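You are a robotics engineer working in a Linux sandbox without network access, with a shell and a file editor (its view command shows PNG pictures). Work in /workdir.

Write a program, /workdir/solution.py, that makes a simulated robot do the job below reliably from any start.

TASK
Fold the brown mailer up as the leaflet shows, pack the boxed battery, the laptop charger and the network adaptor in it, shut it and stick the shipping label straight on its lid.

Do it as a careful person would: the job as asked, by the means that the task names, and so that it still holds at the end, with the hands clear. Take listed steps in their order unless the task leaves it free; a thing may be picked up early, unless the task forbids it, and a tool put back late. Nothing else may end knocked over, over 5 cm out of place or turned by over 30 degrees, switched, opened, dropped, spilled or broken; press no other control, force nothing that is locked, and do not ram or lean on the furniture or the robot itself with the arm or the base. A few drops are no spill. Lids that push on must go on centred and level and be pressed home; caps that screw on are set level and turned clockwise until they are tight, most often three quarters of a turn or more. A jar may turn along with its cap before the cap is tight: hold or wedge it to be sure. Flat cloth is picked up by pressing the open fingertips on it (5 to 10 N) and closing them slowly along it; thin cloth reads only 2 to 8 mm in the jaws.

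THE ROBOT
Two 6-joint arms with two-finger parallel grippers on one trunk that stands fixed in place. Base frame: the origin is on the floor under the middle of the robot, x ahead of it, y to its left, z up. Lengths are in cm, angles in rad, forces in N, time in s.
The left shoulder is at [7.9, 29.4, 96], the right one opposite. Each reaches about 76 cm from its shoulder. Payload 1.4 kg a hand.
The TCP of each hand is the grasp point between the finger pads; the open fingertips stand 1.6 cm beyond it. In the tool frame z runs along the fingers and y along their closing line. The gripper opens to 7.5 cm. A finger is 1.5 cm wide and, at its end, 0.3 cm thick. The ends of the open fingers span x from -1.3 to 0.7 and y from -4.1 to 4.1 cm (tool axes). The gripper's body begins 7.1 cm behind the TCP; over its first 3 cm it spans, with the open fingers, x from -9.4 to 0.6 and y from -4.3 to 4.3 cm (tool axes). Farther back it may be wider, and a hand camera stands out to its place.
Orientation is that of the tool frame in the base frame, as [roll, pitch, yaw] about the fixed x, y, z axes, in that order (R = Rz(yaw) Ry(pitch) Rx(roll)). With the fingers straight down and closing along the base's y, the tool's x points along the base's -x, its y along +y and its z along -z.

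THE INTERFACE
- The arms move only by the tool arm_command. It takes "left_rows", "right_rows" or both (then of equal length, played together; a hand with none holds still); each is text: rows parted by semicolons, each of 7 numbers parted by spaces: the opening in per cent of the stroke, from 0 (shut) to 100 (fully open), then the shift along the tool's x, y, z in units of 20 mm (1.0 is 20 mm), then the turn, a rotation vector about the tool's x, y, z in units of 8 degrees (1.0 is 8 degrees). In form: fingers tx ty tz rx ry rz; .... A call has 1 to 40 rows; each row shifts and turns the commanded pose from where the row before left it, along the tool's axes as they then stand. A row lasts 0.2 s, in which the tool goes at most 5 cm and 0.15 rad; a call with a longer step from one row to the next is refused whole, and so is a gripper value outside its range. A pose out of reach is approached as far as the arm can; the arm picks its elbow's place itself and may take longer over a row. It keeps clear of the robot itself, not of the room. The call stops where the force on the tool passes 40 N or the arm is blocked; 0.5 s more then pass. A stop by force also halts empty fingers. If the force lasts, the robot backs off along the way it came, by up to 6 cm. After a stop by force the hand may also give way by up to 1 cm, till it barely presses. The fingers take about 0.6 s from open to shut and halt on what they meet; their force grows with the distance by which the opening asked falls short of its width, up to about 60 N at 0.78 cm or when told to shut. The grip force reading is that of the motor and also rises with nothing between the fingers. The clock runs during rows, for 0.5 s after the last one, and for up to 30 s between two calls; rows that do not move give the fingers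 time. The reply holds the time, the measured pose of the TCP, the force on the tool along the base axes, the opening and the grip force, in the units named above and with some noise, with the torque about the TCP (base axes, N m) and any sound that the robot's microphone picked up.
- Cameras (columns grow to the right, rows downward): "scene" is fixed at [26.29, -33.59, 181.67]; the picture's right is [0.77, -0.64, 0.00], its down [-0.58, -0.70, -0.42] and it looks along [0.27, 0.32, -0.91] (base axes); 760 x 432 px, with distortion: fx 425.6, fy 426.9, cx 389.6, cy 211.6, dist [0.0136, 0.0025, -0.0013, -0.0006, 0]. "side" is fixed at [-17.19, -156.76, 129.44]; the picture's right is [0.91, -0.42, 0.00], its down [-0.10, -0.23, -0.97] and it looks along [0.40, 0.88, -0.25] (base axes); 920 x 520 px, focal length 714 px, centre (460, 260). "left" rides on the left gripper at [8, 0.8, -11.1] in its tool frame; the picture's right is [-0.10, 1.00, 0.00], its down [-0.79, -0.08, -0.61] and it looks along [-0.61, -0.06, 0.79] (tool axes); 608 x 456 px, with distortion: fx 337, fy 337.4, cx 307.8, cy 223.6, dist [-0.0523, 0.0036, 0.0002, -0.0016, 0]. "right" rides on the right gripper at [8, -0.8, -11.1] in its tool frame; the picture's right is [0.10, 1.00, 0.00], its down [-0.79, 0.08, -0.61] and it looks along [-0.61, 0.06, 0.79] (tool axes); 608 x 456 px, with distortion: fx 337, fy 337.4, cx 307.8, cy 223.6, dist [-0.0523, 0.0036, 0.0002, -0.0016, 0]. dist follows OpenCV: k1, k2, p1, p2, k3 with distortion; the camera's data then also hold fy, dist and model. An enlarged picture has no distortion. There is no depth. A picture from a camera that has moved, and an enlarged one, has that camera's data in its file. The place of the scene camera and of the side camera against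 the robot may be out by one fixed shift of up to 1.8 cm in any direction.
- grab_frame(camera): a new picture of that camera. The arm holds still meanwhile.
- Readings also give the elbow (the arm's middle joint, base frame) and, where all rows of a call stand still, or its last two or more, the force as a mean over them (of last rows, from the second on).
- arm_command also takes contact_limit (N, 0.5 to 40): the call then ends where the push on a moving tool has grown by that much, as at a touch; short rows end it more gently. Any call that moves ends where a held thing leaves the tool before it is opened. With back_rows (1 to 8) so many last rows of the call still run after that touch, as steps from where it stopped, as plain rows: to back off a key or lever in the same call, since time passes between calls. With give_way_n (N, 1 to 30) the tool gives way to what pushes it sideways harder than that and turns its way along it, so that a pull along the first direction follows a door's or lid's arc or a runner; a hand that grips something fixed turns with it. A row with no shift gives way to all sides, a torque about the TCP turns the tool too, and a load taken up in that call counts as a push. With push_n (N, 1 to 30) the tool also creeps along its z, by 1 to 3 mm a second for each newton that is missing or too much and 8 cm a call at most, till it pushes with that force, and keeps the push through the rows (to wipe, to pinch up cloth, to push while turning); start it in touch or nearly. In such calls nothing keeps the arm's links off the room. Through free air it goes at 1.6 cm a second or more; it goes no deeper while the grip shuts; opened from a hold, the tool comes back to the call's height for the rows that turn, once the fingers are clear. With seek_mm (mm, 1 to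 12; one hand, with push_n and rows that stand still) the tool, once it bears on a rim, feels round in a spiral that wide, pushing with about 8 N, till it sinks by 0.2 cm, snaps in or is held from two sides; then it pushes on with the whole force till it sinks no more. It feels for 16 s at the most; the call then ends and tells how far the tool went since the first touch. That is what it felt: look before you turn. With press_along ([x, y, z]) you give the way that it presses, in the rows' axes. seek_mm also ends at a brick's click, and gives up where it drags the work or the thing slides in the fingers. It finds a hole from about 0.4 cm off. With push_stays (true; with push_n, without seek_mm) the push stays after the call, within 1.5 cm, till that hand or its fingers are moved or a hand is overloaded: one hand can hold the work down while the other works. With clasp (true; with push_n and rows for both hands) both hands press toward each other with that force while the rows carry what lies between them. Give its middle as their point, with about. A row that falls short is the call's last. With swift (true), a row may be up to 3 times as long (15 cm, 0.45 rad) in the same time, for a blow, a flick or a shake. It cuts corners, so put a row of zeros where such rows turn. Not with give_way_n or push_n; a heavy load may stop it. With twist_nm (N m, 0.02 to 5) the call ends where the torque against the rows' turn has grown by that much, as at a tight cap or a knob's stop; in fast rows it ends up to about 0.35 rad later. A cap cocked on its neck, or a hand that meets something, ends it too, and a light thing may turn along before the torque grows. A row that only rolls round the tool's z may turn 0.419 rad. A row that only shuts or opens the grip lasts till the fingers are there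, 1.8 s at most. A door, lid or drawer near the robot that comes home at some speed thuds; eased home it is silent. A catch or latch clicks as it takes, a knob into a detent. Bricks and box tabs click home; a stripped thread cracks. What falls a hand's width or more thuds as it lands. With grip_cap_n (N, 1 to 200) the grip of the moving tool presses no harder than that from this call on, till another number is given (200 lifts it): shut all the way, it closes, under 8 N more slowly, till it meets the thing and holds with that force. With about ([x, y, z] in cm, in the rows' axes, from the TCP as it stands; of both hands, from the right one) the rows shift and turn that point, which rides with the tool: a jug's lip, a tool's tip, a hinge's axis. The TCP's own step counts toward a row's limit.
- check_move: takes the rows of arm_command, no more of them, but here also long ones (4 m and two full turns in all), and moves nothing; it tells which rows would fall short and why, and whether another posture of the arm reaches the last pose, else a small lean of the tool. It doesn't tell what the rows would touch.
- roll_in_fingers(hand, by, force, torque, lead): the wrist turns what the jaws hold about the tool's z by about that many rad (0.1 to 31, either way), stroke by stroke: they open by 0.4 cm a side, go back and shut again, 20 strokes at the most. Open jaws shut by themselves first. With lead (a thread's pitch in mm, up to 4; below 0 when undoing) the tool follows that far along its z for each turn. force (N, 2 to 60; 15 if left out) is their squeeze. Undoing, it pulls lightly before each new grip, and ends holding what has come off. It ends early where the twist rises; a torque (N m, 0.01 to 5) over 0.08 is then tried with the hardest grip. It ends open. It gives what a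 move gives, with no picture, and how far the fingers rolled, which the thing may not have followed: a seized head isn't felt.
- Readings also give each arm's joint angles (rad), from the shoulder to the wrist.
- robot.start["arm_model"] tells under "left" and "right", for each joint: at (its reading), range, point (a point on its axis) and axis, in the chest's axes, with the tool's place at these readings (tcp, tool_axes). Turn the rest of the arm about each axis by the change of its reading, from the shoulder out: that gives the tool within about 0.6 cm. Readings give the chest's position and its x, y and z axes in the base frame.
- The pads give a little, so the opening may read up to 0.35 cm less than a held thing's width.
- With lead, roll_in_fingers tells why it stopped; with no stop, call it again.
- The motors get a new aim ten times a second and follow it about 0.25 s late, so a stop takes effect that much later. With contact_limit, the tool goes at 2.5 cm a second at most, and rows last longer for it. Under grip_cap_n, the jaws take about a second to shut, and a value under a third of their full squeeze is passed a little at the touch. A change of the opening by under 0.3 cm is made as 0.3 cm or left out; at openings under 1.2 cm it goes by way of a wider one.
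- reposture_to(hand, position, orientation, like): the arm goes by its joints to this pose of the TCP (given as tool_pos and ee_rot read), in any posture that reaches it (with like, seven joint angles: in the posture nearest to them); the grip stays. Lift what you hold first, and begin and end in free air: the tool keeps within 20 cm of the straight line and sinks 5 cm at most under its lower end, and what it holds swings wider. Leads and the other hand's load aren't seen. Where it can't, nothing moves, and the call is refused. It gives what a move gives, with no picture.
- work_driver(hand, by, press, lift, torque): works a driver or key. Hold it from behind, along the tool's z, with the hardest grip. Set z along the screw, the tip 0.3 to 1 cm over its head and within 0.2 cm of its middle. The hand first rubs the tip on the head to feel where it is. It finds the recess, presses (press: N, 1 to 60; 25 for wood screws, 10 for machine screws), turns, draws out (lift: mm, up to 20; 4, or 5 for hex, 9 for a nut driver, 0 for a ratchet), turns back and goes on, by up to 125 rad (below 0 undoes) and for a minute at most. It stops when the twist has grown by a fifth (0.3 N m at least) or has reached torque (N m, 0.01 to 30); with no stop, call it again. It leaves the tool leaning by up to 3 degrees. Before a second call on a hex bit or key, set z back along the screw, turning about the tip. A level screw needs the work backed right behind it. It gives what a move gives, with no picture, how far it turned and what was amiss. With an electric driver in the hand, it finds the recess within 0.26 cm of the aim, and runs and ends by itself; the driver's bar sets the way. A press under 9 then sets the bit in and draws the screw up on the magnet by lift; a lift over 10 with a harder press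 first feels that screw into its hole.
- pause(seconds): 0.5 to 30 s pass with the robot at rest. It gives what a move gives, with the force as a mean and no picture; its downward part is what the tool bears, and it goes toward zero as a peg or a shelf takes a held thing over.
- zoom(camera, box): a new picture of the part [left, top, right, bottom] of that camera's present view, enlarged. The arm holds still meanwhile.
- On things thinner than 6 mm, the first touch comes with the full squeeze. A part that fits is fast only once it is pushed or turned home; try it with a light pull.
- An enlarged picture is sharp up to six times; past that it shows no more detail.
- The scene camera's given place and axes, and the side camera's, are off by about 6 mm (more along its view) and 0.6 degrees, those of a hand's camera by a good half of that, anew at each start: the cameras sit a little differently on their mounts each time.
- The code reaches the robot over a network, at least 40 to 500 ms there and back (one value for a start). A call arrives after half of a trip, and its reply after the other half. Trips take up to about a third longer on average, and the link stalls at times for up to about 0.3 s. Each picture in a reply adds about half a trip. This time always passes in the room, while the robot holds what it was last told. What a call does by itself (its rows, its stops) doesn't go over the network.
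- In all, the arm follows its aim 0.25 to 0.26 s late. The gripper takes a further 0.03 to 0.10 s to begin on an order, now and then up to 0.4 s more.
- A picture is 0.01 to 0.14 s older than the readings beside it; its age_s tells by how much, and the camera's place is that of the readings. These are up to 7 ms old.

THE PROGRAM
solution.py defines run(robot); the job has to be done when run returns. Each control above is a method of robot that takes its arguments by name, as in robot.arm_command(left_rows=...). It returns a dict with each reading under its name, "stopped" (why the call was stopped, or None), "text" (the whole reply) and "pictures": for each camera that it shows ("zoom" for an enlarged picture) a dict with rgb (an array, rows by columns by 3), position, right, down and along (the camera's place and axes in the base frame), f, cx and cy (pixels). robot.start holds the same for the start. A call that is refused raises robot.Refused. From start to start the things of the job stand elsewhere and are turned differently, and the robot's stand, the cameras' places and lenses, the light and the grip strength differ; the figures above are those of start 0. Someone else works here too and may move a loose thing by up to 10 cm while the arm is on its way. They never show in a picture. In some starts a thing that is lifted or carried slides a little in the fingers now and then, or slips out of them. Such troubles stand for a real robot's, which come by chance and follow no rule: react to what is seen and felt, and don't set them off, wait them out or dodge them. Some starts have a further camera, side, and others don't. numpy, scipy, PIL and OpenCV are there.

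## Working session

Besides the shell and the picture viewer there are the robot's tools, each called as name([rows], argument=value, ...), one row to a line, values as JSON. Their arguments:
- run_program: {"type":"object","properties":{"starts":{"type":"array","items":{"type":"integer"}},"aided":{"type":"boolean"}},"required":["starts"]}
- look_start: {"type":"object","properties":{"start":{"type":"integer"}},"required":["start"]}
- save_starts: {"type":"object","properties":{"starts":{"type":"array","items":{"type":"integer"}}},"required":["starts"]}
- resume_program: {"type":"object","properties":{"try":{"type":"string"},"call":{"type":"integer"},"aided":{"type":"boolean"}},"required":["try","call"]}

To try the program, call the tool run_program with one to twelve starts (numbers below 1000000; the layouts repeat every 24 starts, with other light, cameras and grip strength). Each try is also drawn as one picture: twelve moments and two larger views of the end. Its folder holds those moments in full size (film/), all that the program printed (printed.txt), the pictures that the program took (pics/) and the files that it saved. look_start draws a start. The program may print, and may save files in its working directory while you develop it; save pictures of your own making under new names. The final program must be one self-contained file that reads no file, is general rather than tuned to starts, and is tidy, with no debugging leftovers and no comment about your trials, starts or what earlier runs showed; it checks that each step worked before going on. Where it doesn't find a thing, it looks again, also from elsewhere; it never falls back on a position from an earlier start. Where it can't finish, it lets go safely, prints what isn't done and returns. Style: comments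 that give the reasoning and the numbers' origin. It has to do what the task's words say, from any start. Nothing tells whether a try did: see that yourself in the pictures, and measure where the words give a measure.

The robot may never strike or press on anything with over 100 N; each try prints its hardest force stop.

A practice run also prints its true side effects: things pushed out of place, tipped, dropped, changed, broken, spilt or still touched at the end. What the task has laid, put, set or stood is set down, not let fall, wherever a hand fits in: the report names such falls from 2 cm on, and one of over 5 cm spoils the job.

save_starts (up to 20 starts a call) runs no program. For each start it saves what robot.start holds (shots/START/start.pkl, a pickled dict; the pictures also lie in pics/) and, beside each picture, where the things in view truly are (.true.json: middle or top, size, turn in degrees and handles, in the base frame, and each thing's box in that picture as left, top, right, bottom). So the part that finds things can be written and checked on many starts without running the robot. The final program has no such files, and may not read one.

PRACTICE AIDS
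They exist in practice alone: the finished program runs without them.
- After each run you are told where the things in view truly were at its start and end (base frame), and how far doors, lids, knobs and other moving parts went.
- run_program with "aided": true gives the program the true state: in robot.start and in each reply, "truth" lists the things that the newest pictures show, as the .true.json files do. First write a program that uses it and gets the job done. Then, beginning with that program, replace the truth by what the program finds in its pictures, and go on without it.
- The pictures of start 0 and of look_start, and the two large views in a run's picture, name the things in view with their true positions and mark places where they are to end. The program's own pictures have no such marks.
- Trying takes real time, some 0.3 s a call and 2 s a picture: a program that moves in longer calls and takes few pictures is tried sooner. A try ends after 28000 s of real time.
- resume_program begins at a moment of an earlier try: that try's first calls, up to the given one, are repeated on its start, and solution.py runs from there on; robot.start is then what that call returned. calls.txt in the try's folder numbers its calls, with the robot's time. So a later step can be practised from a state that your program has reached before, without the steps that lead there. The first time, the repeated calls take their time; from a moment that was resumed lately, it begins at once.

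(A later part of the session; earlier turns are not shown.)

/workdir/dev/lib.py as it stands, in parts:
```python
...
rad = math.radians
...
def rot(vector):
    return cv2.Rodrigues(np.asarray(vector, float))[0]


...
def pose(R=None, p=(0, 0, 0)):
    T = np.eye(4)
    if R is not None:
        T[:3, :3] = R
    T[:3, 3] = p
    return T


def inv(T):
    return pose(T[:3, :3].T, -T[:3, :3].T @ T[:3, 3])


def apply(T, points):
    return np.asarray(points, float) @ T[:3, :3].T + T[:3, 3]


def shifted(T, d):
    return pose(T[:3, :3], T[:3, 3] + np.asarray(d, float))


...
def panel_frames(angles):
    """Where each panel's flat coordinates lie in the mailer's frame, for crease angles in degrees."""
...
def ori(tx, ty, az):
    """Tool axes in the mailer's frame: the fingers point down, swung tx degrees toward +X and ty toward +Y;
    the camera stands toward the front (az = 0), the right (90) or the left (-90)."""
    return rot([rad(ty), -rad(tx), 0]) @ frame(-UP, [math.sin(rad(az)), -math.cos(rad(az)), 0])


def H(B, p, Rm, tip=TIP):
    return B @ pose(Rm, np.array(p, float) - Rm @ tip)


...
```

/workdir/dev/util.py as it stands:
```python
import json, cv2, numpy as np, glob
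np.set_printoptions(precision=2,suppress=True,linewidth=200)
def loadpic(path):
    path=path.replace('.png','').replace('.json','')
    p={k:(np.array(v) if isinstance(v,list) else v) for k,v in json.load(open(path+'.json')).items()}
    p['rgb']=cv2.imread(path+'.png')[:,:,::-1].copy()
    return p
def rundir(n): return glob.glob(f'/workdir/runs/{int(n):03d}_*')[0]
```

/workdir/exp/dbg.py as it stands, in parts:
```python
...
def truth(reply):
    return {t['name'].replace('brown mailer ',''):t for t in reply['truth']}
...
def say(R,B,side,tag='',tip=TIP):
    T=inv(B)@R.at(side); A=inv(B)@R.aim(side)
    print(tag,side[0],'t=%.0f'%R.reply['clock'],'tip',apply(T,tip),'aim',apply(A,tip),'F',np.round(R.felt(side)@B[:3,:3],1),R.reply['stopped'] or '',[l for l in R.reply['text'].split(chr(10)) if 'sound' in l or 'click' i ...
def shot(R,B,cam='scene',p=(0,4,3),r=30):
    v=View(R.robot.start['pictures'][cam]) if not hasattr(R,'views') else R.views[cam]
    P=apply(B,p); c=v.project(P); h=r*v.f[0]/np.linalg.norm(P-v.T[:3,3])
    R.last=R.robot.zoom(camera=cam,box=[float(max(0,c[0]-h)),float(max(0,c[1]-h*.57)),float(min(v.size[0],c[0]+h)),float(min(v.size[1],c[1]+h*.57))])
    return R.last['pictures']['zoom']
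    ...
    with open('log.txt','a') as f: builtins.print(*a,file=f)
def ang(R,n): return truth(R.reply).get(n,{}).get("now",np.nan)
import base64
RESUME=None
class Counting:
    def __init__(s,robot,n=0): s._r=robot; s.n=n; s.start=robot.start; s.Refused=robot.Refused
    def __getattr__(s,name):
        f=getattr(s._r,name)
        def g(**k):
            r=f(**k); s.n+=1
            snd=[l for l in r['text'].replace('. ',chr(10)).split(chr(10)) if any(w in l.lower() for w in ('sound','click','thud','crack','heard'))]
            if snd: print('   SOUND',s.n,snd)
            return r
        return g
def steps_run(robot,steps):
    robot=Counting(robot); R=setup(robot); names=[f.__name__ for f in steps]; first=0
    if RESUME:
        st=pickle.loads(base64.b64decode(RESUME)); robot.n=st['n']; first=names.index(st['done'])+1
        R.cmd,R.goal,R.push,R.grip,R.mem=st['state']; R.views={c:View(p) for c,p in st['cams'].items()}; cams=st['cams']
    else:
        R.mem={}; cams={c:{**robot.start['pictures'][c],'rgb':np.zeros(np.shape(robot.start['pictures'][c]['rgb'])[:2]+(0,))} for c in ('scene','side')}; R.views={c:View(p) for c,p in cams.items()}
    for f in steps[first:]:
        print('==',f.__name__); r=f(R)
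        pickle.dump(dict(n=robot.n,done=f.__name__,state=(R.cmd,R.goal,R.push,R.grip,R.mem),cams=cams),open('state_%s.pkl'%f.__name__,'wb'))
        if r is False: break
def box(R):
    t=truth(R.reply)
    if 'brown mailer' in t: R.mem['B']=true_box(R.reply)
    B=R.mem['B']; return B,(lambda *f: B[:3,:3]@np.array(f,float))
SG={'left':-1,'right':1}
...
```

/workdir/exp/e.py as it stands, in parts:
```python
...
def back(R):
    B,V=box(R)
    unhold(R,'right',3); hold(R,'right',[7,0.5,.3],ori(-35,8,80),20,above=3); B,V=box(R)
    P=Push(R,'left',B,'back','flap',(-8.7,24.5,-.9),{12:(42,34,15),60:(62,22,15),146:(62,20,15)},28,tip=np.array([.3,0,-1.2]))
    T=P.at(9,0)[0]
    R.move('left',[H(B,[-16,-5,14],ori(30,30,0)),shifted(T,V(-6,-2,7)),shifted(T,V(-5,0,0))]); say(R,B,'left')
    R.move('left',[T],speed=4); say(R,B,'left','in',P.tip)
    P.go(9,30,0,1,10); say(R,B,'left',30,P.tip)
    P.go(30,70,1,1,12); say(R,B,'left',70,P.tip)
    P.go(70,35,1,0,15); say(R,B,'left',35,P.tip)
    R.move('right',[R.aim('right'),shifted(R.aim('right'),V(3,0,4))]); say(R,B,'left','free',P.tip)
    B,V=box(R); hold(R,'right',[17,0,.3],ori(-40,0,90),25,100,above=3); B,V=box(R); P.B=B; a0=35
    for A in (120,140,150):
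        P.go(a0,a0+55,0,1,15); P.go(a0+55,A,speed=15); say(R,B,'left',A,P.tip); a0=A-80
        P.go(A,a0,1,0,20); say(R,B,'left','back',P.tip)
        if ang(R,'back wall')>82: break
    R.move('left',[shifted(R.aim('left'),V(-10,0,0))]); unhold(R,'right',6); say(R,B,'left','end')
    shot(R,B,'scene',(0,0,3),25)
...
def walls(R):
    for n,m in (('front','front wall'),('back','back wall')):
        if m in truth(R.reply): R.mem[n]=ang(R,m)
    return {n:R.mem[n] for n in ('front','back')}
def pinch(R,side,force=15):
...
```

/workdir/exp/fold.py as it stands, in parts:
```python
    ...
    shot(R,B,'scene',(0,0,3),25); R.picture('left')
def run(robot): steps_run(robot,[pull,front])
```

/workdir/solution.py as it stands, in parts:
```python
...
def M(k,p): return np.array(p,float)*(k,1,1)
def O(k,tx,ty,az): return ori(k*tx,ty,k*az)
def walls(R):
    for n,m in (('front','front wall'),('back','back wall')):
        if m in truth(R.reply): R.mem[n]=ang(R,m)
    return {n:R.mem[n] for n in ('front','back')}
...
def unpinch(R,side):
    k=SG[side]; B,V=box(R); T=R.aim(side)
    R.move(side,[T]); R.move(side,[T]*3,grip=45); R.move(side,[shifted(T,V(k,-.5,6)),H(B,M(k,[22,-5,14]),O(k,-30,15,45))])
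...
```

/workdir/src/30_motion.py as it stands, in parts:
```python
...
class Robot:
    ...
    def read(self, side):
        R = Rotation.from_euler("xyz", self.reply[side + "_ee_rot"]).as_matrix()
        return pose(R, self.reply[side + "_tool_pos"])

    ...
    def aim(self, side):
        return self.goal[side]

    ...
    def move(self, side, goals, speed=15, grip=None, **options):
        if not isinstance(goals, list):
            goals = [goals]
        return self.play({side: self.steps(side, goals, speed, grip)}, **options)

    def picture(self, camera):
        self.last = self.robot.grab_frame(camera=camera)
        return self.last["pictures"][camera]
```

```bash
cd /workdir; python3 - <<'EOF'
s=open('exp/dbg.py').read()
s=s.replace("r=f(**k); s.n+=1\n","r=f(**k); s.n+=1\n            SEEN.update({n:v['now'] for n,v in truth(r).items() if 'now' in v} if 'truth' in r else {})\n")
s=s.replace("class Counting:","SEEN={}\nclass Counting:")
s=s.replace("R.cmd,R.goal,R.push,R.grip,R.mem=st['state'];","R.cmd,R.goal,R.push,R.grip,R.mem=st['state']; SEEN.update(st.get('seen',{}));")
s=s.replace("pickle.dump(dict(n=robot.n,","pickle.dump(dict(seen=SEEN,n=robot.n,")
s=s.replace('''def ang(R,n): return truth(R.reply).get(n,{}).get("now",np.nan)''','''def ang(R,n): return SEEN.get(n,np.nan)''')
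open('exp/dbg.py','w').write(s)
s=open('exp/e.py').read()
s=s.replace('''    for n,m in (('front','front wall'),('back','back wall')):
        if m in truth(R.reply): R.mem[n]=ang(R,m)
    return {n:R.mem[n] for n in ('front','back')}''','''    return {n:ang(R,n+' wall') for n in ('front','back')}''')
s=s.replace("[17,0,.3],ori(-40,0,90)","[20.5,0,.3],ori(-40,0,90)").replace("for A in (120,140,150):","for A in (140,150):").replace("if ang(R,'back wall')>82: break","")
s=s.replace("shifted(R.aim('right'),V(3,0,4))","shifted(R.aim('right'),V(3,0,3))")
open('exp/e.py','w').write(s)
EOF
dev/b 30:over 2>&1 | tail -30
```

```text
resume 030_start4 call 32
== back
== ears1
== ears2
 sim 135 cpu 1
```

resume_program(try="030_start4", call=32, aided=true)

```text
start 4: the program ran to its end; ended at 209 s after 58 calls; force stops 0; side effects: sp box front is still touched; picture: runs/031_start4/film.png
truly, at the start (base frame, cm): brown mailer middle [45.3, 2.2, 74.1], turned -81.0 degrees; boxed battery middle [56.8, 41.1, 74.8], turned -91.0 degrees; brown mailer inside top [45.7, 2.2, 74.3], turned -81.0 degrees; laptop charger middle [33.1, 35.3, 75.1], turned 85.0 degrees; network adaptor middle [58.2, -16.3, 74.8], turned 33.0 degrees; shipping label middle [58.4, -30.0, 81.5], turned -102.0 degrees; brown mailer left front ear middle [35.1, 12.9, 74.1], turned to -0.0 degrees (shut 90.0, open 0.0); brown mailer left inner wall middle [42.0, 23.8, 74.1], turned to 0.0 degrees (shut 90.0, open 0.0); brown mailer left wall top middle [42.6, 19.9, 74.1], turned to 0.0 degrees (shut 90.0, open 0.0); brown mailer left outer wall middle [43.2, 16.0, 74.1], turned to -0.0 degrees (shut 90.0, open 0.0); brown mailer left back ear middle [51.7, 15.4,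 74.1], turned to 0.0 degrees (shut 90.0, open 0.0); brown mailer front wall middle [36.8, 0.9, 74.1], turned to -0.0 degrees (shut 90.0, open 0.0); brown mailer left lid wing middle [60.1, 16.4, 74.1], turned to 0.0 degrees (shut 90.0, open 0.0); brown mailer back wall middle [53.7, 3.4, 74.1], turned to -0.0 degrees (shut 90.0, open 0.0); brown mailer right inner wall middle [48.5, -19.5, 74.1], turned to 0.0 degrees (shut 90.0, open 0.0); brown mailer right front ear middle [38.8, -11.1, 74.1], turned to -0.0 degrees (shut 90.0, open 0.0)
truly, at the end (base frame, cm): brown mailer middle [42.5, 1.2, 74.2], turned -91.0 degrees; boxed battery middle [56.8, 41.1, 74.8], turned -91.0 degrees; brown mailer inside top [42.9, 1.2, 74.3], turned -91.0 degrees; laptop charger middle [33.1, 35.3, 75.1], turned 85.0 degrees; network adaptor middle [58.2, -16.3, 74.8], turned 33.0 degrees; shipping label middle [58.4, -30.0, 81.5], turned -102.0 degrees; brown mailer left front ear middle [38.9, 11.4, 78.1], turned to 84.2 degrees (shut 90.0, open 0.0); brown mailer front wall middle [36.7, 1.2, 77.7], turned to 75.6 degrees (shut 90.0, open 0.0); brown mailer right wall top middle [42.3, -16.8, 74.2], turned to -0.3 degrees (shut 90.0, open 0.0); brown mailer right inner wall middle [42.3, -20.7, 74.3], turned to 0.3 degrees (shut 90.0, open 0.0); brown mailer right outer wall middle [42.4, -12.8, 74.2], turned to 0.5 degrees (shut 90.0, open 0.0); brown mailer right back ear middle [47.8, -9.6, 78.2], turned to 69.3 degrees (shut 90.0, open 0.0); brown mailer right front ear middle [38.7, -9.0, 78.1], turned to 84.2 degrees (shut 90.0, open 0.0); brown mailer left outer wall middle [42.6, 15.2, 74.2], turned to 0.5 degrees (shut 90.0, open 0.0); brown mailer right lid wing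 middle [54.3, -10.8, 83.7], turned to 0.1 degrees (shut 90.0, open 0.0); brown mailer left back ear middle [48.0, 11.8, 78.2], turned to 72.3 degrees (shut 90.0, open 0.0)
truly, parts that move: brown mailer left front ear turns from 90 (shut) to 0 (open) degrees: -0 at the start, -17.5 to 160.6 on the way, 84.2 at the end; brown mailer left inner wall turns from 90 (shut) to 0 (open) degrees: 0 at the start, 0 to 0 on the way, -0 at the end; brown mailer left wall top turns from 90 (shut) to 0 (open) degrees: 0 at the start, 0 to 0 on the way, 0 at the end; brown mailer left outer wall turns from 90 (shut) to 0 (open) degrees: -0 at the start, -0 to 0.5 on the way, 0.5 at the end; brown mailer left back ear turns from 90 (shut) to 0 (open) degrees: 0 at the start, -1.2 to 139.4 on the way, 72.3 at the end; brown mailer front wall turns from 90 (shut) to 0 (open) degrees: -0 at the start, -0 to 143.5 on the way, 75.6 at the end; brown mailer left lid wing turns from 90 (shut) to 0 (open) degrees: 0 at the start, 0 to 0 on the way, -0 at the end; brown mailer back wall turns from 90 (shut) to 0 (open) degrees: -0 at the start, -0 to 70.7 on the way, 48.4 at the end
```

```bash
cd /workdir; cat $(dev/last)/log.txt | grep -v trunk | cut -c1-220 | tail -n +8
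```

```text
free l t=95 tip [-8.93 21.71 11.07] aim [-8.7  21.47 10.65] F [ 0.6 -0.3 -0.5]   | [42.1, 1.3, 74.2] -90.0 0 | bw=32 fw=77 l=2 rfe=-6 tf=1
hold r t=100 tip [21.   -0.34  0.13] aim [20.5 -0.   0.3] F [ -1.    0.2 -25.5]   | [42.0, 1.2, 74.2] -90.0 0 | l=2 rfe=-6 tf=1
140 l t=106 tip [-8.68 -9.43 13.44] aim [-8.7  -9.54 13.44] F [-0.3 -1.1 -0.6]   | [42.0, 1.2, 74.2] -90.0 0 | lfe=-6 l=8 rbe=-1 rfe=-6 tf=1
back l t=109 tip [-8.49 15.37 16.87] aim [-8.7  15.48 16.67] F [-0.4 -0.  -0.1]   | [42.0, 1.2, 74.2] -90.0 0 | lbe=-1 l=1 rbe=-1 rfe=-6 tf=1
150 l t=114 tip [ -8.75 -11.04  11.18] aim [ -8.7  -11.62  10.73] F [ 1.6 -1.2 -2.3]   | [42.0, 1.2, 74.2] -90.0 0 | fw=77 lfe=-6 l=17 rbe=-3 rfe=-6 tf=1
back l t=117 tip [-8.39 12.38 18.57] aim [-8.7  12.45 18.26] F [-0.7 -0.1 -0.1]   | [42.0, 1.2, 74.2] -90.0 0 | lbe=-1 l=4 rbe=-1 rfe=-6 tf=1
end l t=122 tip [-16.31  13.62  17.25] aim [-16.38  13.58  17.13] F [-0.4 -0.8  0. ]   | [42.0, 1.2, 74.1] -90.0 0 | lbe=-1 l=4 rbe=-1 rfe=-6 tf=1
== ears1
pinch 0.24 r t=132 tip [ 6.3  -6.2   4.19] aim [ 6.   -5.87  4.24] F [ -0.5   0.7 -16.2]   | [42.0, 1.2, 74.2] -90.0 0 | bw=70 fw=76 l=4 rbe=-1 rfe=-6
20 l t=137 tip [-13.11  -4.11   2.45] aim [-13.12  -4.86   2.12] F [0.3 1.2 0.4]   | [42.1, 1.1, 74.2] -91.0 0 | bw=70 fw=76 lbe=-1 lfe=32 rbe=-1 rfe=-6
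90 l t=140 tip [-10.41  -2.49   3.05] aim [-10.58  -2.31   2.73] F [ 3.1  0.5 -0.7]   | [42.2, 1.0, 74.2] -91.0 0 | fw=76 lbe=-1 lfe=83 rbe=-1 rfe=-6
148 l t=143 tip [-7.42 -3.83  2.67] aim [-7.65 -3.25  2.51] F [ 1.9 -0.8 -1.1]   | [42.2, 1.0, 74.2] -91.0 0 | bw=70 fw=76 lbe=-1 lfe=161 rbe=-1 rfe=-6
off l t=148 tip [-17.49  -2.79   5.49] aim [-17.61  -2.7    5.64] F [-1.3 -0.4  0.8]   | [42.2, 1.0, 74.1] -91.0 0 | bw=70 fw=76 lbe=-1 lfe=84 rbe=-1 rfe=-6
20 l t=152 tip [-12.58   4.56   2.13] aim [-13.12   5.09   2.11] F [-0.6 -2.1  0.9]   | [42.1, 1.0, 74.3] -91.0 2 | fw=78 lbe=28 lfe=84 rbe=-1 rfe=-6
90 l t=156 tip [-10.16   2.31   3.07] aim [-10.58   2.64   3.02] F [1.4 0.2 0.1]   | [42.2, 1.0, 74.2] -91.0 0 | bw=70 fw=76 lbe=95 lfe=84 rfe=-6
148 l t=158 tip [-7.82  4.2   3.26] aim [-7.65  3.54  2.68] F [ 2.3  2.  -1.5]   | [42.2, 1.0, 74.1] -91.0 0 | bw=51 fw=76 lbe=139 lfe=84 l=4 rfe=-6
off l t=163 tip [-17.46   2.96   5.65] aim [-17.61   3.01   5.88] F [-1.3 -0.8  0.9]   | [42.2, 1.0, 74.2] -91.0 0 | fw=76 lbe=72 lfe=84 rfe=-6
== ears2
pinch 0.24 l t=178 tip [-6.1  -6.12  4.26] aim [-6.   -5.9   4.23] F [  0.3   0.5 -16.1]   | [42.4, 1.0, 74.2] -91.0 0 | bw=53 fw=76 lbe=72 lfe=84 rfe=-6
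20 r t=184 tip [13.14 -4.44  2.42] aim [13.12 -4.87  2.12] F [-1.3  1.8  0. ]   | [42.4, 1.1, 74.2] -91.0 0 | fw=76 lbe=72 lfe=84 rbe=-1 rfe=28
90 r t=187 tip [10.49 -2.68  2.91] aim [10.58 -2.33  2.74] F [-3.4  0.8 -0.8]   | [42.5, 1.1, 74.2] -91.0 0 | fw=76 lbe=72 lfe=84 rbe=-1 rfe=79
148 r t=189 tip [ 7.59 -3.91  2.58] aim [ 7.65 -3.26  2.51] F [-2.4 -1.2 -1.2]   | [42.5, 1.1, 74.2] -91.0 0 | fw=76 lbe=72 lfe=84 rbe=-1 rfe=162
off r t=194 tip [17.96 -2.88  5.42] aim [17.61 -2.71  5.65] F [-3.   1.8 -0.7]   | [42.5, 1.1, 74.2] -91.0 0 | fw=76 lbe=72 lfe=84 rbe=-1 rfe=84
20 r t=199 tip [12.94  5.22  2.04] aim [13.12  5.65  1.97] F [-1.3 -1.1  0.9]   | [42.5, 1.2, 74.3] -91.0 2 | fw=77 lbe=72 lfe=84 rbe=26 rfe=84
90 r t=202 tip [10.31  3.24  3.54] aim [10.58  3.57  3.55] F [-2.1  0.4 -0.1]   | [42.5, 1.2, 74.2] -91.0 0 | fw=76 lbe=72 lfe=84 rbe=88 rfe=84
148 r t=204 tip [7.98 4.88 2.99] aim [7.65 4.33 2.97] F [-2.2  1.4 -1.1]   | [42.5, 1.2, 74.1] -91.0 0 | bw=48 fw=76 lbe=72 lfe=84 rbe=135 rfe=84
off r t=209 tip [17.73  3.85  6.01] aim [17.61  3.88  6.31] F [-0.3  0.3  0.4]   | [42.5, 1.2, 74.2] -91.0 0 | fw=76 lbe=72 lfe=84 rbe=69 rfe=84
```

```bash
cd /workdir; python3 - <<'EOF'
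s=open('exp/e.py').read()
i=s.index('def run(')
open('exp/base.py','a').write(s[:i])
EOF
cat > exp/e.py <<'EOF'
def side_up(R,side):
    k=SG[side]; o='left' if k>0 else 'right'; B,V=box(R); Y=-1.2
    T=R.aim(o); a=walls(R)['front']; C=B@pose(p=(0,-4.9,.15)); T=C@pose(rot([-rad(91-a),0,0]))@inv(C)@T
    R.move(o,[T,shifted(T,(0,0,4.5))],speed=6); say(R,B,o,'lifted')
    ST=lambda o,t:{side+' outer':o,side+' top':t/2,side+' inner':t/2}
    def at(o,t,op,key,f=1.):
        F=panel_frames(ST(o,t))[side+' inner']; p=apply(F,(k*23.3,Y,-.5)); p[2]=max(p[2],.6); Rm=O(k,*key)
        return H(B,p,Rm,np.array([0,-op*.0375*k*np.sign(Rm[0,1]),1.6])),B[:3,:3]@F[:3,2]*f,op
    k0=(-52,20,-8); T0=at(0,0,0,k0)[0]
    R.move(side,[shifted(T0,V(k*5,0,5)),shifted(T0,V(k*5,0,0)),T0],speed=10,grip=0); say(R,B,side,'under')
    R.move(o,[T,(T,V(0,0,-15))],speed=5); say(R,B,o,'down'); B,V=box(R)
    R.move(side,[at(a,0,0,k0,1.3) for a in range(5,46,10)],speed=8); say(R,B,side,45)
    R.move(side,[at(a,5,0,(-52,20+(a-45)/5,-8),1.3) for a in range(55,96,10)],speed=8); say(R,B,side,95)
    KEY=lambda t:(np.interp(t,(10,90),(-52,-20)),29,np.interp(t,(10,90),(-8,0)))
    R.move(side,[at(90,t,min(80,(t-10)*2),KEY(t),2.5) for t in range(10,51,10)],speed=6); say(R,B,side,'t50',np.array([0,3,1.6]))
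    R.move(side,[at(90,t,80,KEY(t),2.5) for t in range(60,91,10)],speed=6); say(R,B,side,'t90',np.array([0,3,1.6]))
    shot(R,B,'scene',(k*6,0,5),15)
def roll(R,side):
    k=SG[side]; B,V=box(R); Y=-1.2
    def at(x,z,op,tx,F):
        Rm=O(k,tx,28,0); return H(B,(k*x,Y,z),Rm,np.array([0,op*.0375*k*np.sign(Rm[0,1]),1.6])),V(k*F[0],0,F[1]),op
    for a in ((10.9,4.5,80,-15,(-1,-3)),(10.6,3.4,78,-8,(-1,-3)),(10.5,3.2,60,-5,(0,-2)),(10.5,3.2,42,-3,(0,-1)),(10.5,3.,28,0,(0,0)),(10.5,3.,18,0,(0,0)),(10.5,3.,10,0,(0,0))):
        R.move(side,[at(*a)]*2,speed=4); say(R,B,side,'op%d w%.2f g%.0f'%(a[2],R.reply[side+'_gripper_width'],R.reply[side+'_grip_force']))
    shot(R,B,'scene',(k*6,0,5),15)
    T=R.aim(side); R.move(side,[T]*3,grip=40); say(R,B,side,'open'); R.move(side,[shifted(T,V(0,-3,7)),H(B,M(k,[22,-5,14]),O(k,-30,15,45))]); say(R,B,side,'away')
def up1(R): side_up(R,'right')
def roll1(R):
    roll(R,'right'); unpinch(R,'left'); B,V=box(R); say(R,B,'left','end'); shot(R,B,'scene',(0,0,5),20); R.picture('right')
def run(robot): steps_run(robot,[ears2,up1,roll1])
EOF
POSE="42.5 1.2 -91" dev/b 31:ears2 2>&1 | tail -30
```

```text
resume 031_start4 call 90
== up1
== roll1
 sim 35 cpu 0
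```

resume_program(try="031_start4", call=90, aided=true)

```text
start 4: the program ran to its end; ended at 247 s after 23 calls; force stops 0; side effects: none; picture: runs/032_start4/film.png
truly, at the start (base frame, cm): brown mailer middle [45.3, 2.2, 74.1], turned -81.0 degrees; boxed battery middle [56.8, 41.1, 74.8], turned -91.0 degrees; brown mailer inside top [45.7, 2.2, 74.3], turned -81.0 degrees; laptop charger middle [33.1, 35.3, 75.1], turned 85.0 degrees; network adaptor middle [58.2, -16.3, 74.8], turned 33.0 degrees; shipping label middle [58.4, -30.0, 81.5], turned -102.0 degrees; brown mailer left front ear middle [35.1, 12.9, 74.1], turned to -0.0 degrees (shut 90.0, open 0.0); brown mailer left inner wall middle [42.0, 23.8, 74.1], turned to 0.0 degrees (shut 90.0, open 0.0); brown mailer left wall top middle [42.6, 19.9, 74.1], turned to 0.0 degrees (shut 90.0, open 0.0); brown mailer left outer wall middle [43.2, 16.0, 74.1], turned to -0.0 degrees (shut 90.0, open 0.0); brown mailer left back ear middle [51.7, 15.4, 74.1], turned to 0.0 degrees (shut 90.0, open 0.0); brown mailer front wall middle [36.8, 0.9, 74.1], turned to -0.0 degrees (shut 90.0, open 0.0); brown mailer left lid wing middle [60.1, 16.4, 74.1], turned to 0.0 degrees (shut 90.0, open 0.0); brown mailer back wall middle [53.7, 3.4, 74.1], turned to -0.0 degrees (shut 90.0, open 0.0); brown mailer right inner wall middle [48.5, -19.5, 74.1], turned to 0.0 degrees (shut 90.0, open 0.0); brown mailer right front ear middle [38.8, -11.1, 74.1], turned to -0.0 degrees (shut 90.0, open 0.0)
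truly, at the end (base frame, cm): brown mailer middle [42.3, 1.4, 74.1], turned -91.0 degrees; boxed battery middle [56.8, 41.1, 74.8], turned -91.0 degrees; brown mailer inside top [42.7, 1.4, 74.3], turned -91.0 degrees; laptop charger middle [33.1, 35.3, 75.1], turned 85.0 degrees; network adaptor middle [58.2, -16.3, 74.8], turned 33.0 degrees; shipping label middle [58.4, -30.0, 81.5], turned -102.0 degrees; brown mailer right inner wall middle [42.1, -11.2, 83.2], turned to 44.1 degrees (shut 90.0, open 0.0); brown mailer right wall top middle [42.0, -13.5, 80.2], turned to 36.4 degrees (shut 90.0, open 0.0); brown mailer left inner wall middle [42.7, 23.3, 74.2], turned to -0.0 degrees (shut 90.0, open 0.0); brown mailer left wall top middle [42.6, 19.4, 74.2], turned to 0.0 degrees (shut 90.0, open 0.0); brown mailer right outer wall middle [42.1, -11.2, 77.0], turned to 50.7 degrees (shut 90.0, open 0.0); brown mailer left front ear middle [38.9, 11.7, 78.0], turned to 84.2 degrees (shut 90.0, open 0.0); brown mailer right front ear middle [38.5, -8.7, 78.0], turned to 84.2 degrees (shut 90.0, open 0.0); brown mailer left outer wall middle [42.6, 15.4, 74.2], turned to 0.4 degrees (shut 90.0, open 0.0); brown mailer left back ear middle [47.8, 12.0, 78.2], turned to 72.3 degrees (shut 90.0, open 0.0); brown mailer right back ear middle [47.5, -9.4, 78.2], turned to 69.3 degrees (shut 90.0, open 0.0)
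truly, parts that move: brown mailer left front ear turns from 90 (shut) to 0 (open) degrees: -0 at the start, -5.6 to 160.6 on the way, 84.2 at the end; brown mailer left inner wall turns from 90 (shut) to 0 (open) degrees: 0 at the start, 0 to 0 on the way, -0 at the end; brown mailer left wall top turns from 90 (shut) to 0 (open) degrees: 0 at the start, 0 to 0 on the way, 0 at the end; brown mailer left outer wall turns from 90 (shut) to 0 (open) degrees: -0 at the start, -0 to 0.5 on the way, 0.4 at the end; brown mailer left back ear turns from 90 (shut) to 0 (open) degrees: 0 at the start, -1.2 to 139.4 on the way, 72.3 at the end; brown mailer front wall turns from 90 (shut) to 0 (open) degrees: -0 at the start, -0 to 92.2 on the way, 79.6 at the end; brown mailer left lid wing turns from 90 (shut) to 0 (open) degrees: 0 at the start, 0 to 0 on the way, -0 at the end; brown mailer back wall turns from 90 (shut) to 0 (open) degrees: -0 at the start, -0 to 70.7 on the way, 53.5 at the end
```

```bash
cd /workdir; cat $(dev/last)/log.txt | grep -v trunk | cut -c1-220; ls $(dev/last)/pics; cat dev/sheet.py
```

```text
== up1
lifted l t=212 tip [-5.82 -4.88  8.72] aim [-5.79 -5.07  8.93] F [ 0.  -0.3  1.1]   | [42.1, 1.2, 76.3] -91.0 23 | fw=68 lbe=72 lfe=84 rbe=69 rfe=84 row=1
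under r t=215 tip [23.85 -1.18  0.35] aim [23.3 -1.2  0.6] F [-2.6  0.9 -0.8]   | [42.2, 1.5, 76.3] -91.0 23 | bw=53 fw=69 lbe=72 lfe=84 rfe=84 row=1
down l t=218 tip [-6.29 -5.22  4.45] aim [-5.79 -5.07  4.43] F [  0.6   0.1 -15.9]   | [42.3, 1.5, 74.1] -91.0 0 | bw=53 fw=92 lbe=72 lfe=84 rfe=84 riw=3 row=4 rwt=3
45 r t=221 tip [19.9  -1.13  9.03] aim [19.85 -1.2   8.97] F [-1.3  0.1  0.3]   | [42.3, 1.5, 74.1] -91.0 0 | bw=53 fw=92 lbe=72 lfe=84 rfe=87 riw=8 row=36 rwt=9
95 r t=223 tip [ 9.07 -1.43 13.11] aim [ 9.22 -1.2  13.11] F [-0.9  0.3 -0.3]   | [42.3, 1.5, 74.1] -91.0 0 | fw=92 lbe=72 lfe=84 rbe=90 rfe=90 riw=7 row=90 rwt=8
t50 r t=226 tip [ 6.16 -1.69 11.98] aim [ 6.53 -1.2  11.67] F [-1.5  1.2 -3.3]   | [42.3, 1.5, 74.1] -91.0 0 | fw=92 lbe=72 lfe=84 rbe=90 rfe=90 riw=14 row=90 rwt=32
t90 r t=227 tip [ 4.77 -1.57  9.54] aim [ 4.84 -1.2   8.44] F [ -3.8   4.4 -10.7]   | [42.3, 1.5, 74.1] -91.0 0 | fw=92 lbe=72 lfe=84 rbe=90 rfe=90 riw=14 row=90 rwt=58
== roll1
op80 w6.00 g0 r t=229 tip [ 7.38 -1.32  8.16] aim [ 8.   -1.39  5.25] F [ -8.7   8.7 -21.4]   | [42.3, 1.5, 74.1] -91.0 0 | fw=92 lbe=72 lfe=84 rbe=90 rfe=90 riw=13 row=90 rwt=64
op78 w6.00 g0 r t=230 tip [ 7.39 -1.16  7.7 ] aim [ 7.7  -1.3   3.79] F [ -9.1  10.9 -27.3]   | [42.3, 1.5, 74.1] -91.0 0 | bw=53 fw=92 lbe=72 lfe=84 rbe=90 rfe=90 riw=21 row=90 rwt=65
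op60 w4.50 g2 r t=231 tip [ 8.14 -1.04  7.44] aim [ 8.26 -1.25  3.39] F [ -7.2  11.  -27.1]   | [42.3, 1.5, 74.1] -91.0 0 | bw=53 fw=92 lbe=72 lfe=84 rbe=90 rfe=90 riw=27 row=90 rwt=65
op42 w3.21 g4 r t=233 tip [ 8.72 -0.94  7.37] aim [ 8.93 -1.22  3.28] F [ -6.3  10.8 -25.9]   | [42.3, 1.5, 74.1] -91.0 0 | fw=92 lbe=72 lfe=84 rbe=90 rfe=91 riw=32 row=90 rwt=65
op28 w2.25 g7 r t=234 tip [ 9.18 -0.87  7.29] aim [ 9.45 -1.2   3.  ] F [ -5.2  10.9 -25.4]   | [42.3, 1.5, 74.1] -91.0 0 | fw=91 lbe=72 lfe=84 rbe=90 rfe=90 riw=40 row=90 rwt=65
op18 w1.50 g8 r t=235 tip [ 9.56 -0.86  7.3 ] aim [ 9.82 -1.2   3.  ] F [ -5.3  11.1 -25.7]   | [42.3, 1.5, 74.1] -91.0 0 | fw=91 lbe=72 lfe=84 rbe=90 rfe=90 riw=52 row=90 rwt=65
op10 w0.87 g20 r t=236 tip [ 9.86 -0.84  7.29] aim [10.12 -1.2   3.  ] F [ -5.3  11.2 -25.9]   | [42.3, 1.5, 74.1] -91.0 0 | fw=91 lbe=72 lfe=84 rbe=90 rfe=90 riw=86 row=90 rwt=64
open r t=238 tip [ 9.26 -0.83  7.32] aim [10.12 -1.2   3.  ] F [ -4.8  11.1 -25.4]   | [42.3, 1.5, 74.1] -91.0 0 | fw=92 lbe=72 lfe=84 rbe=88 rfe=89 riw=53 row=88 rwt=53
away r t=240 tip [21.95 -5.04 14.02] aim [22. -5. 14.] F [-0.  0. -0.]   | [42.3, 1.5, 74.1] -91.0 0 | bw=53 fw=92 lbe=72 lfe=84 rfe=88 riw=44 row=51 rwt=36
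end l t=246 tip [-22.18  -4.96  13.99] aim [-22.1  -5.   14. ] F [ 0.3  0.1 -0.1]   | [42.3, 1.4, 74.1] -91.0 0 | lbe=72 lfe=84 rbe=69 rfe=84 riw=44 row=51 rwt=36
122_zoom.json
122_zoom.png
132_zoom.json
132_zoom.png
140_zoom.json
140_zoom.png
147_zoom.json
147_zoom.png
148_right.json
148_right.png
import sys; sys.path.insert(0,'/workdir/dev')
from util import *
import os
# usage: sheet.py run pattern cols width [first last]
d=rundir(sys.argv[1]); fs=sorted(glob.glob(d+'/pics/*'+sys.argv[2]+'.png'),key=lambda f:int(os.path.basename(f).split('_')[0])); cols=int(sys.argv[3]); w=int(sys.argv[4])
fs=[f for f in fs if not os.path.basename(f).startswith('000')]
if len(sys.argv)>5: fs=eval('fs['+sys.argv[5]+']') if ':' in sys.argv[5] else [fs[int(i)] for i in sys.argv[5].split(',')]
ims=[]
for f in fs:
    im=cv2.imread(f); im=cv2.resize(im,(w,int(w*im.shape[0]/im.shape[1])),interpolation=cv2.INTER_AREA); cv2.putText(im,os.path.basename(f)[:-4],(3,14),0,.5,(0,255,255),1); ims.append(im)
h=max(i.shape[0] for i in ims); ims=[np.pad(i,((0,h-i.shape[0]),(0,0),(0,0))) for i in ims]
while len(ims)%cols: ims.append(ims[0]*0)
cv2.imwrite('/workdir/pics/sheet.png',np.vstack([np.hstack(ims[i:i+cols]) for i in range(0,len(ims),cols)]))
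```

```bash
cd /workdir; python3 dev/sheet.py 32 zoom 2 640
```

```text
(no output)
```

View /workdir/pics/sheet.png

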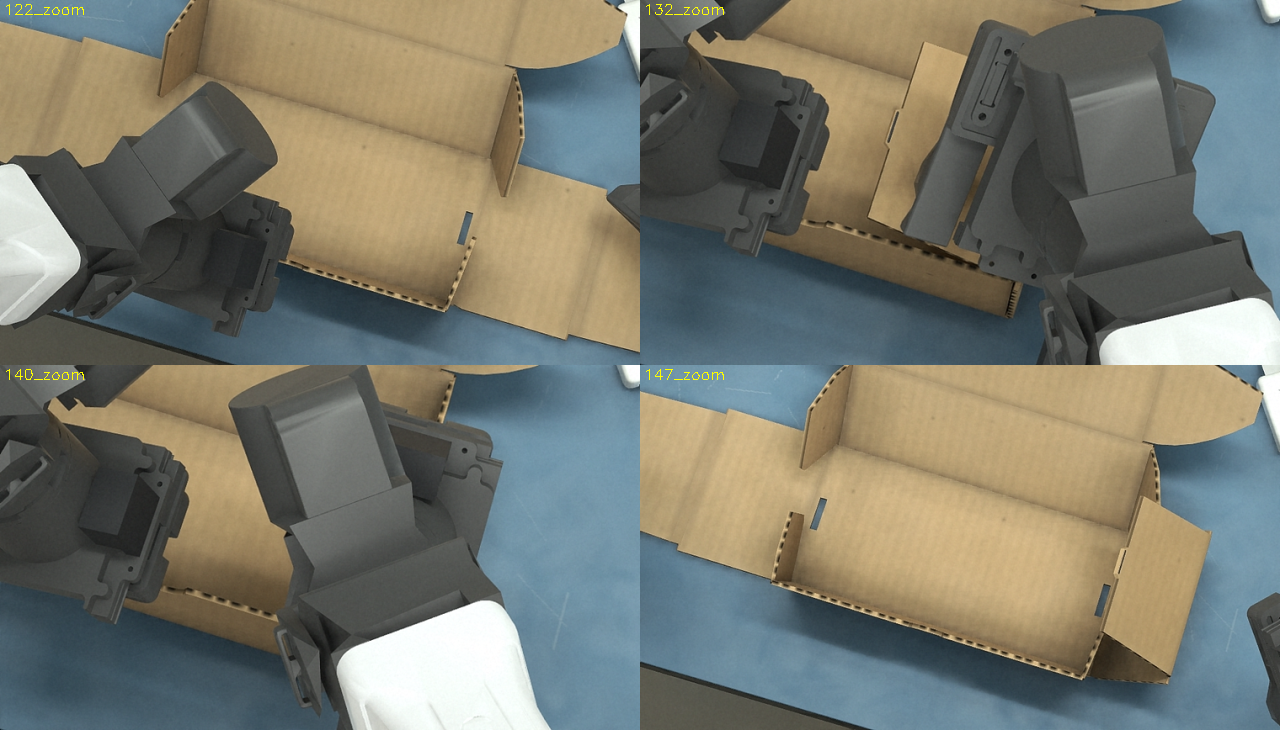

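```bash
cd /workdir; python3 - <<'EOF'
s=open('exp/e.py').read()
s=s.replace("p=apply(F,(k*23.3,Y,-.5))","p=apply(F,(k*np.interp(t,(10,60),(23.3,22.6)),Y,-.5))")
s=s.replace("min(80,(t-10)*2)","min(100,(t-10)*2.5)").replace("at(90,t,80,KEY(t),2.5) for t in range(60,91,10)","at(90,t,100,KEY(t),3) for t in range(60,101,10)").replace("np.array([0,3,1.6])","np.array([0,3.75,1.6])")
s=s.replace("((10.9,4.5,80,-15,(-1,-3)),(10.6,3.4,78,-8,(-1,-3)),(10.5,3.2,60,-5,(0,-2)),","((11.2,4.3,80,-18,(-1,-3)),(10.6,3.2,70,-14,(-1,-3)),(10.5,3.,58,-9,(0,-2)),")
s=s.replace("; shot(R,B,'scene',(0,0,5),20); R.picture('right')","; shot(R,B,'scene',(0,0,5),20)").replace("    shot(R,B,'scene',(k*6,0,5),15)\ndef roll","def roll")
open('exp/e.py','w').write(s)
EOF
POSE="42.5 1.2 -91" dev/b 31:ears2 2>&1 | tail -30
```

```text
resume 031_start4 call 90
== up1
== roll1
 sim 36 cpu 0
```

resume_program(try="031_start4", call=90, aided=true)

```text
start 4: the program ran to its end; ended at 248 s after 21 calls; force stops 0; side effects: none; picture: runs/033_start4/film.png
truly, at the start (base frame, cm): brown mailer middle [45.3, 2.2, 74.1], turned -81.0 degrees; boxed battery middle [56.8, 41.1, 74.8], turned -91.0 degrees; brown mailer inside top [45.7, 2.2, 74.3], turned -81.0 degrees; laptop charger middle [33.1, 35.3, 75.1], turned 85.0 degrees; network adaptor middle [58.2, -16.3, 74.8], turned 33.0 degrees; shipping label middle [58.4, -30.0, 81.5], turned -102.0 degrees; brown mailer left front ear middle [35.1, 12.9, 74.1], turned to -0.0 degrees (shut 90.0, open 0.0); brown mailer left inner wall middle [42.0, 23.8, 74.1], turned to 0.0 degrees (shut 90.0, open 0.0); brown mailer left wall top middle [42.6, 19.9, 74.1], turned to 0.0 degrees (shut 90.0, open 0.0); brown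 mailer left outer wall middle [43.2, 16.0, 74.1], turned to -0.0 degrees (shut 90.0, open 0.0); brown mailer left back ear middle [51.7, 15.4, 74.1], turned to 0.0 degrees (shut 90.0, open 0.0); brown mailer front wall middle [36.8, 0.9, 74.1], turned to -0.0 degrees (shut 90.0, open 0.0); brown mailer left lid wing middle [60.1, 16.4, 74.1], turned to 0.0 degrees (shut 90.0, open 0.0); brown mailer back wall middle [53.7, 3.4, 74.1], turned to -0.0 degrees (shut 90.0, open 0.0); brown mailer right inner wall middle [48.5, -19.5, 74.1], turned to 0.0 degrees (shut 90.0, open 0.0); brown mailer right front ear middle [38.8, -11.1, 74.1], turned to -0.0 degrees (shut 90.0, open 0.0)
truly, at the end (base frame, cm): brown mailer middle [42.3, 1.5, 74.1], turned -91.0 degrees; boxed battery middle [56.8, 41.1, 74.8], turned -91.0 degrees; brown mailer inside top [42.7, 1.5, 74.3], turned -91.0 degrees; laptop charger middle [33.1, 35.3, 75.1], turned 85.0 degrees; network adaptor middle [58.2, -16.3, 74.8], turned 33.0 degrees; shipping label middle [58.4, -30.0, 81.5], turned -102.0 degrees; brown mailer right wall top middle [42.0, -13.5, 80.1], turned to 43.4 degrees (shut 90.0, open 0.0); brown mailer right inner wall middle [42.1, -10.2, 82.0], turned to 60.4 degrees (shut 90.0, open 0.0); brown mailer left inner wall middle [42.8, 23.4, 74.2], turned to -0.0 degrees (shut 90.0, open 0.0); brown mailer left wall top middle [42.7, 19.5, 74.2], turned to 0.0 degrees (shut 90.0, open 0.0); brown mailer left front ear middle [39.0, 11.8, 78.0], turned to 84.2 degrees (shut 90.0, open 0.0); brown mailer right outer wall middle [42.1, -11.2, 77.0], turned to 50.4 degrees (shut 90.0, open 0.0); brown mailer right front ear middle [38.5, -8.7, 78.0], turned to 84.2 degrees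 (shut 90.0, open 0.0); brown mailer left outer wall middle [42.6, 15.5, 74.2], turned to 0.4 degrees (shut 90.0, open 0.0); brown mailer left back ear middle [47.9, 12.0, 78.2], turned to 72.3 degrees (shut 90.0, open 0.0); brown mailer right back ear middle [47.5, -9.4, 78.2], turned to 69.3 degrees (shut 90.0, open 0.0)
truly, parts that move: brown mailer left front ear turns from 90 (shut) to 0 (open) degrees: -0 at the start, -0 to 84.2 on the way, 84.2 at the end; brown mailer left inner wall turns from 90 (shut) to 0 (open) degrees: 0 at the start, 0 to 0 on the way, -0 at the end; brown mailer left wall top turns from 90 (shut) to 0 (open) degrees: 0 at the start, 0 to 0 on the way, 0 at the end; brown mailer left outer wall turns from 90 (shut) to 0 (open) degrees: -0 at the start, -0 to 0.5 on the way, 0.4 at the end; brown mailer left back ear turns from 90 (shut) to 0 (open) degrees: 0 at the start, 0 to 72.3 on the way, 72.3 at the end; brown mailer front wall turns from 90 (shut) to 0 (open) degrees: -0 at the start, -0 to 91.8 on the way, 81.1 at the end; brown mailer left lid wing turns from 90 (shut) to 0 (open) degrees: 0 at the start, 0 to 0 on the way, 0 at the end; brown mailer back wall turns from 90 (shut) to 0 (open) degrees: -0 at the start, -0 to 53.5 on the way, 53.5 at the end
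```

```bash
cd /workdir; cat $(dev/last)/log.txt | grep -v trunk | cut -c1-220 | tail -n +7
```

```text
t50 r t=226 tip [ 6.61 -1.51 11.82] aim [ 6.96 -1.2  11.31] F [-1.8  1.2 -3.9]   | [42.3, 1.5, 74.1] -91.0 0 | fw=92 lbe=72 lfe=84 rbe=90 rfe=90 riw=13 row=90 rwt=30
t90 r t=228 tip [ 5.92 -1.49  7.7 ] aim [ 5.48 -1.2   7.64] F [-1.5  1.8 -6.2]   | [42.3, 1.5, 74.1] -91.0 0 | fw=92 lbe=72 lfe=84 rbe=85 rfe=89 riw=15 row=84 rwt=81
== roll1
op80 w6.03 g0 r t=229 tip [ 8.25 -1.56  5.24] aim [ 8.34 -1.42  5.19] F [-0.8  0.3 -3.5]   | [42.3, 1.5, 74.1] -91.0 0 | bw=53 fw=91 lbe=72 lfe=84 rbe=86 rfe=89 riw=30 row=85 rwt=84
op70 w5.28 g0 r t=231 tip [ 8.06 -1.5   3.84] aim [ 8.05 -1.35  3.81] F [-1.1  0.5 -3.8]   | [42.3, 1.5, 74.1] -91.0 0 | bw=53 fw=91 lbe=72 lfe=84 rbe=87 rfe=89 riw=57 row=86 rwt=74
op58 w4.38 g0 r t=232 tip [ 8.47 -1.45  3.52] aim [ 8.35 -1.28  3.33] F [-0.5  1.  -4.2]   | [42.3, 1.5, 74.1] -91.0 0 | bw=53 fw=91 lbe=72 lfe=84 rbe=88 rfe=89 riw=71 row=87 rwt=70
op42 w3.00 g1 r t=233 tip [ 9.07 -1.39  3.29] aim [ 8.93 -1.22  3.28] F [-0.1  0.5 -1.8]   | [42.3, 1.5, 74.1] -91.0 0 | bw=53 fw=91 lbe=72 lfe=84 rbe=88 rfe=89 riw=84 row=88 rwt=72
op28 w2.13 g1 r t=235 tip [ 9.47 -1.27  3.19] aim [ 9.45 -1.2   3.  ] F [-0.1  0.8 -1.6]   | [42.3, 1.5, 74.1] -91.0 0 | bw=53 fw=91 lbe=72 lfe=84 rbe=89 rfe=89 riw=92 row=89 rwt=74
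op18 w1.41 g1 r t=236 tip [ 9.89 -1.12  3.19] aim [ 9.82 -1.2   3.  ] F [-0.4  0.5 -1.2]   | [42.3, 1.5, 74.1] -91.0 0 | bw=53 fw=91 lbe=72 lfe=84 rbe=90 rfe=90 riw=106 row=90 rwt=69
op10 w0.87 g32 r t=237 tip [10.1  -1.07  3.18] aim [10.12 -1.2   3.  ] F [-0.3  0.3 -1. ]   | [42.3, 1.5, 74.1] -91.0 0 | bw=53 fw=91 lbe=72 lfe=84 rbe=90 rfe=90 riw=111 row=90 rwt=69
open r t=239 tip [10.06 -0.98  3.2 ] aim [10.12 -1.2   3.  ] F [-0.2 -0.  -0.7]   | [42.3, 1.5, 74.1] -91.0 0 | bw=53 fw=91 lbe=72 lfe=84 rbe=90 rfe=90 riw=99 row=90 rwt=68
away r t=242 tip [22.02 -5.   13.99] aim [22. -5. 14.] F [-0.1 -0.1  0. ]   | [42.3, 1.5, 74.1] -91.0 0 | bw=53 fw=92 lbe=72 lfe=84 rfe=87 riw=60 row=50 rwt=43
end l t=248 tip [-22.03  -4.81  14.05] aim [-22.  -5.  14.] F [ 0.2 -0.1 -0.1]   | [42.3, 1.5, 74.1] -91.0 0 | lbe=72 lfe=84 rbe=69 rfe=84 riw=60 row=50 rwt=43
```

```bash
cd /workdir; python3 - <<'EOF'
s=open('exp/e.py').read()
s=s.replace(",(10.5,3.,10,0,(0,0))):","):").replace("(10.5,3.,28,0,(0,0)),(10.5,3.,18,0,(0,0))","(10.5,3.6,28,0,(0,0)),(10.5,3.8,18,0,(0,0))")
s=s.replace('''    shot(R,B,'scene',(k*6,0,5),15)
    T=R.aim(side);''','''    T=R.aim(side)
    R.move(side,[T]*5,grip=0,grip_cap_n=12); say(R,B,side,'shut w%.2f g%.0f'%(R.reply[side+'_gripper_width'],R.reply[side+'_grip_force']))
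    for f in (5,10,15,20,25):
        R.move(side,[(T,V(0,0,-f))]); say(R,B,side,'press %d'%f)
    R.move(side,[R.at(side)])
    T=R.aim(side);''').replace("R.move(side,[T]*3,grip=40);","R.move(side,[T]*3,grip=40,grip_cap_n=200);")
open('exp/e.py','w').write(s)
EOF
POSE="42.5 1.2 -91" dev/b 33:up1 2>&1 | tail -30
```

```text
resume 033_start4 call 97
== roll1
 sim 26 cpu 0
```

resume_program(try="033_start4", call=97, aided=true)

```text
start 4: the program ran to its end; ended at 256 s after 19 calls; force stops 0; side effects: none; picture: runs/034_start4/film.png
truly, at the start (base frame, cm): brown mailer middle [45.3, 2.2, 74.1], turned -81.0 degrees; boxed battery middle [56.8, 41.1, 74.8], turned -91.0 degrees; brown mailer inside top [45.7, 2.2, 74.3], turned -81.0 degrees; laptop charger middle [33.1, 35.3, 75.1], turned 85.0 degrees; network adaptor middle [58.2, -16.3, 74.8], turned 33.0 degrees; shipping label middle [58.4, -30.0, 81.5], turned -102.0 degrees; brown mailer left front ear middle [35.1, 12.9, 74.1], turned to -0.0 degrees (shut 90.0, open 0.0); brown mailer left inner wall middle [42.0, 23.8, 74.1], turned to 0.0 degrees (shut 90.0, open 0.0); brown mailer left wall top middle [42.6, 19.9, 74.1], turned to 0.0 degrees (shut 90.0, open 0.0); brown mailer left outer wall middle [43.2, 16.0, 74.1], turned to -0.0 degrees (shut 90.0, open 0.0); brown mailer left back ear middle [51.7, 15.4, 74.1], turned to 0.0 degrees (shut 90.0, open 0.0); brown mailer front wall middle [36.8, 0.9, 74.1], turned to -0.0 degrees (shut 90.0, open 0.0); brown mailer left lid wing middle [60.1, 16.4, 74.1], turned to 0.0 degrees (shut 90.0, open 0.0); brown mailer back wall middle [53.7, 3.4, 74.1], turned to -0.0 degrees (shut 90.0, open 0.0); brown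 mailer right inner wall middle [48.5, -19.5, 74.1], turned to 0.0 degrees (shut 90.0, open 0.0); brown mailer right front ear middle [38.8, -11.1, 74.1], turned to -0.0 degrees (shut 90.0, open 0.0)
truly, at the end (base frame, cm): brown mailer middle [42.3, 1.5, 74.1], turned -91.0 degrees; boxed battery middle [56.8, 41.1, 74.8], turned -91.0 degrees; brown mailer inside top [42.7, 1.5, 74.3], turned -91.0 degrees; laptop charger middle [33.1, 35.3, 75.1], turned 85.0 degrees; network adaptor middle [58.2, -16.3, 74.8], turned 33.0 degrees; shipping label middle [58.4, -30.0, 81.5], turned -102.0 degrees; brown mailer right wall top middle [41.9, -13.5, 80.1], turned to 43.5 degrees (shut 90.0, open 0.0); brown mailer right inner wall middle [42.0, -10.1, 81.7], turned to 66.3 degrees (shut 90.0, open 0.0); brown mailer left inner wall middle [42.8, 23.3, 74.2], turned to -0.0 degrees (shut 90.0, open 0.0); brown mailer left wall top middle [42.7, 19.5, 74.2], turned to 0.0 degrees (shut 90.0, open 0.0); brown mailer left front ear middle [39.0, 11.8, 78.0], turned to 84.2 degrees (shut 90.0, open 0.0); brown mailer right outer wall middle [42.0, -11.2, 77.0], turned to 50.6 degrees (shut 90.0, open 0.0); brown mailer right front ear middle [38.5, -8.6, 78.0], turned to 84.2 degrees (shut 90.0, open 0.0); brown mailer left outer wall middle [42.6, 15.5, 74.2], turned to 0.4 degrees (shut 90.0, open 0.0); brown mailer left back ear middle [47.9, 12.0, 78.2], turned to 72.3 degrees (shut 90.0, open 0.0); brown mailer right back ear middle [47.4, -9.4, 78.2], turned to 69.3 degrees (shut 90.0, open 0.0)
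truly, parts that move: brown mailer left front ear turns from 90 (shut) to 0 (open) degrees: -0 at the start, -0 to 84.2 on the way, 84.2 at the end; brown mailer left inner wall turns from 90 (shut) to 0 (open) degrees: 0 at the start, 0 to 0 on the way, -0 at the end; brown mailer left wall top turns from 90 (shut) to 0 (open) degrees: 0 at the start, 0 to 0 on the way, 0 at the end; brown mailer left outer wall turns from 90 (shut) to 0 (open) degrees: -0 at the start, -0 to 0.5 on the way, 0.4 at the end; brown mailer left back ear turns from 90 (shut) to 0 (open) degrees: 0 at the start, 0 to 72.3 on the way, 72.3 at the end; brown mailer front wall turns from 90 (shut) to 0 (open) degrees: -0 at the start, -0 to 91.8 on the way, 79.8 at the end; brown mailer left lid wing turns from 90 (shut) to 0 (open) degrees: 0 at the start, 0 to 0 on the way, 0 at the end; brown mailer back wall turns from 90 (shut) to 0 (open) degrees: -0 at the start, -0 to 53.5 on the way, 53.5 at the end
```

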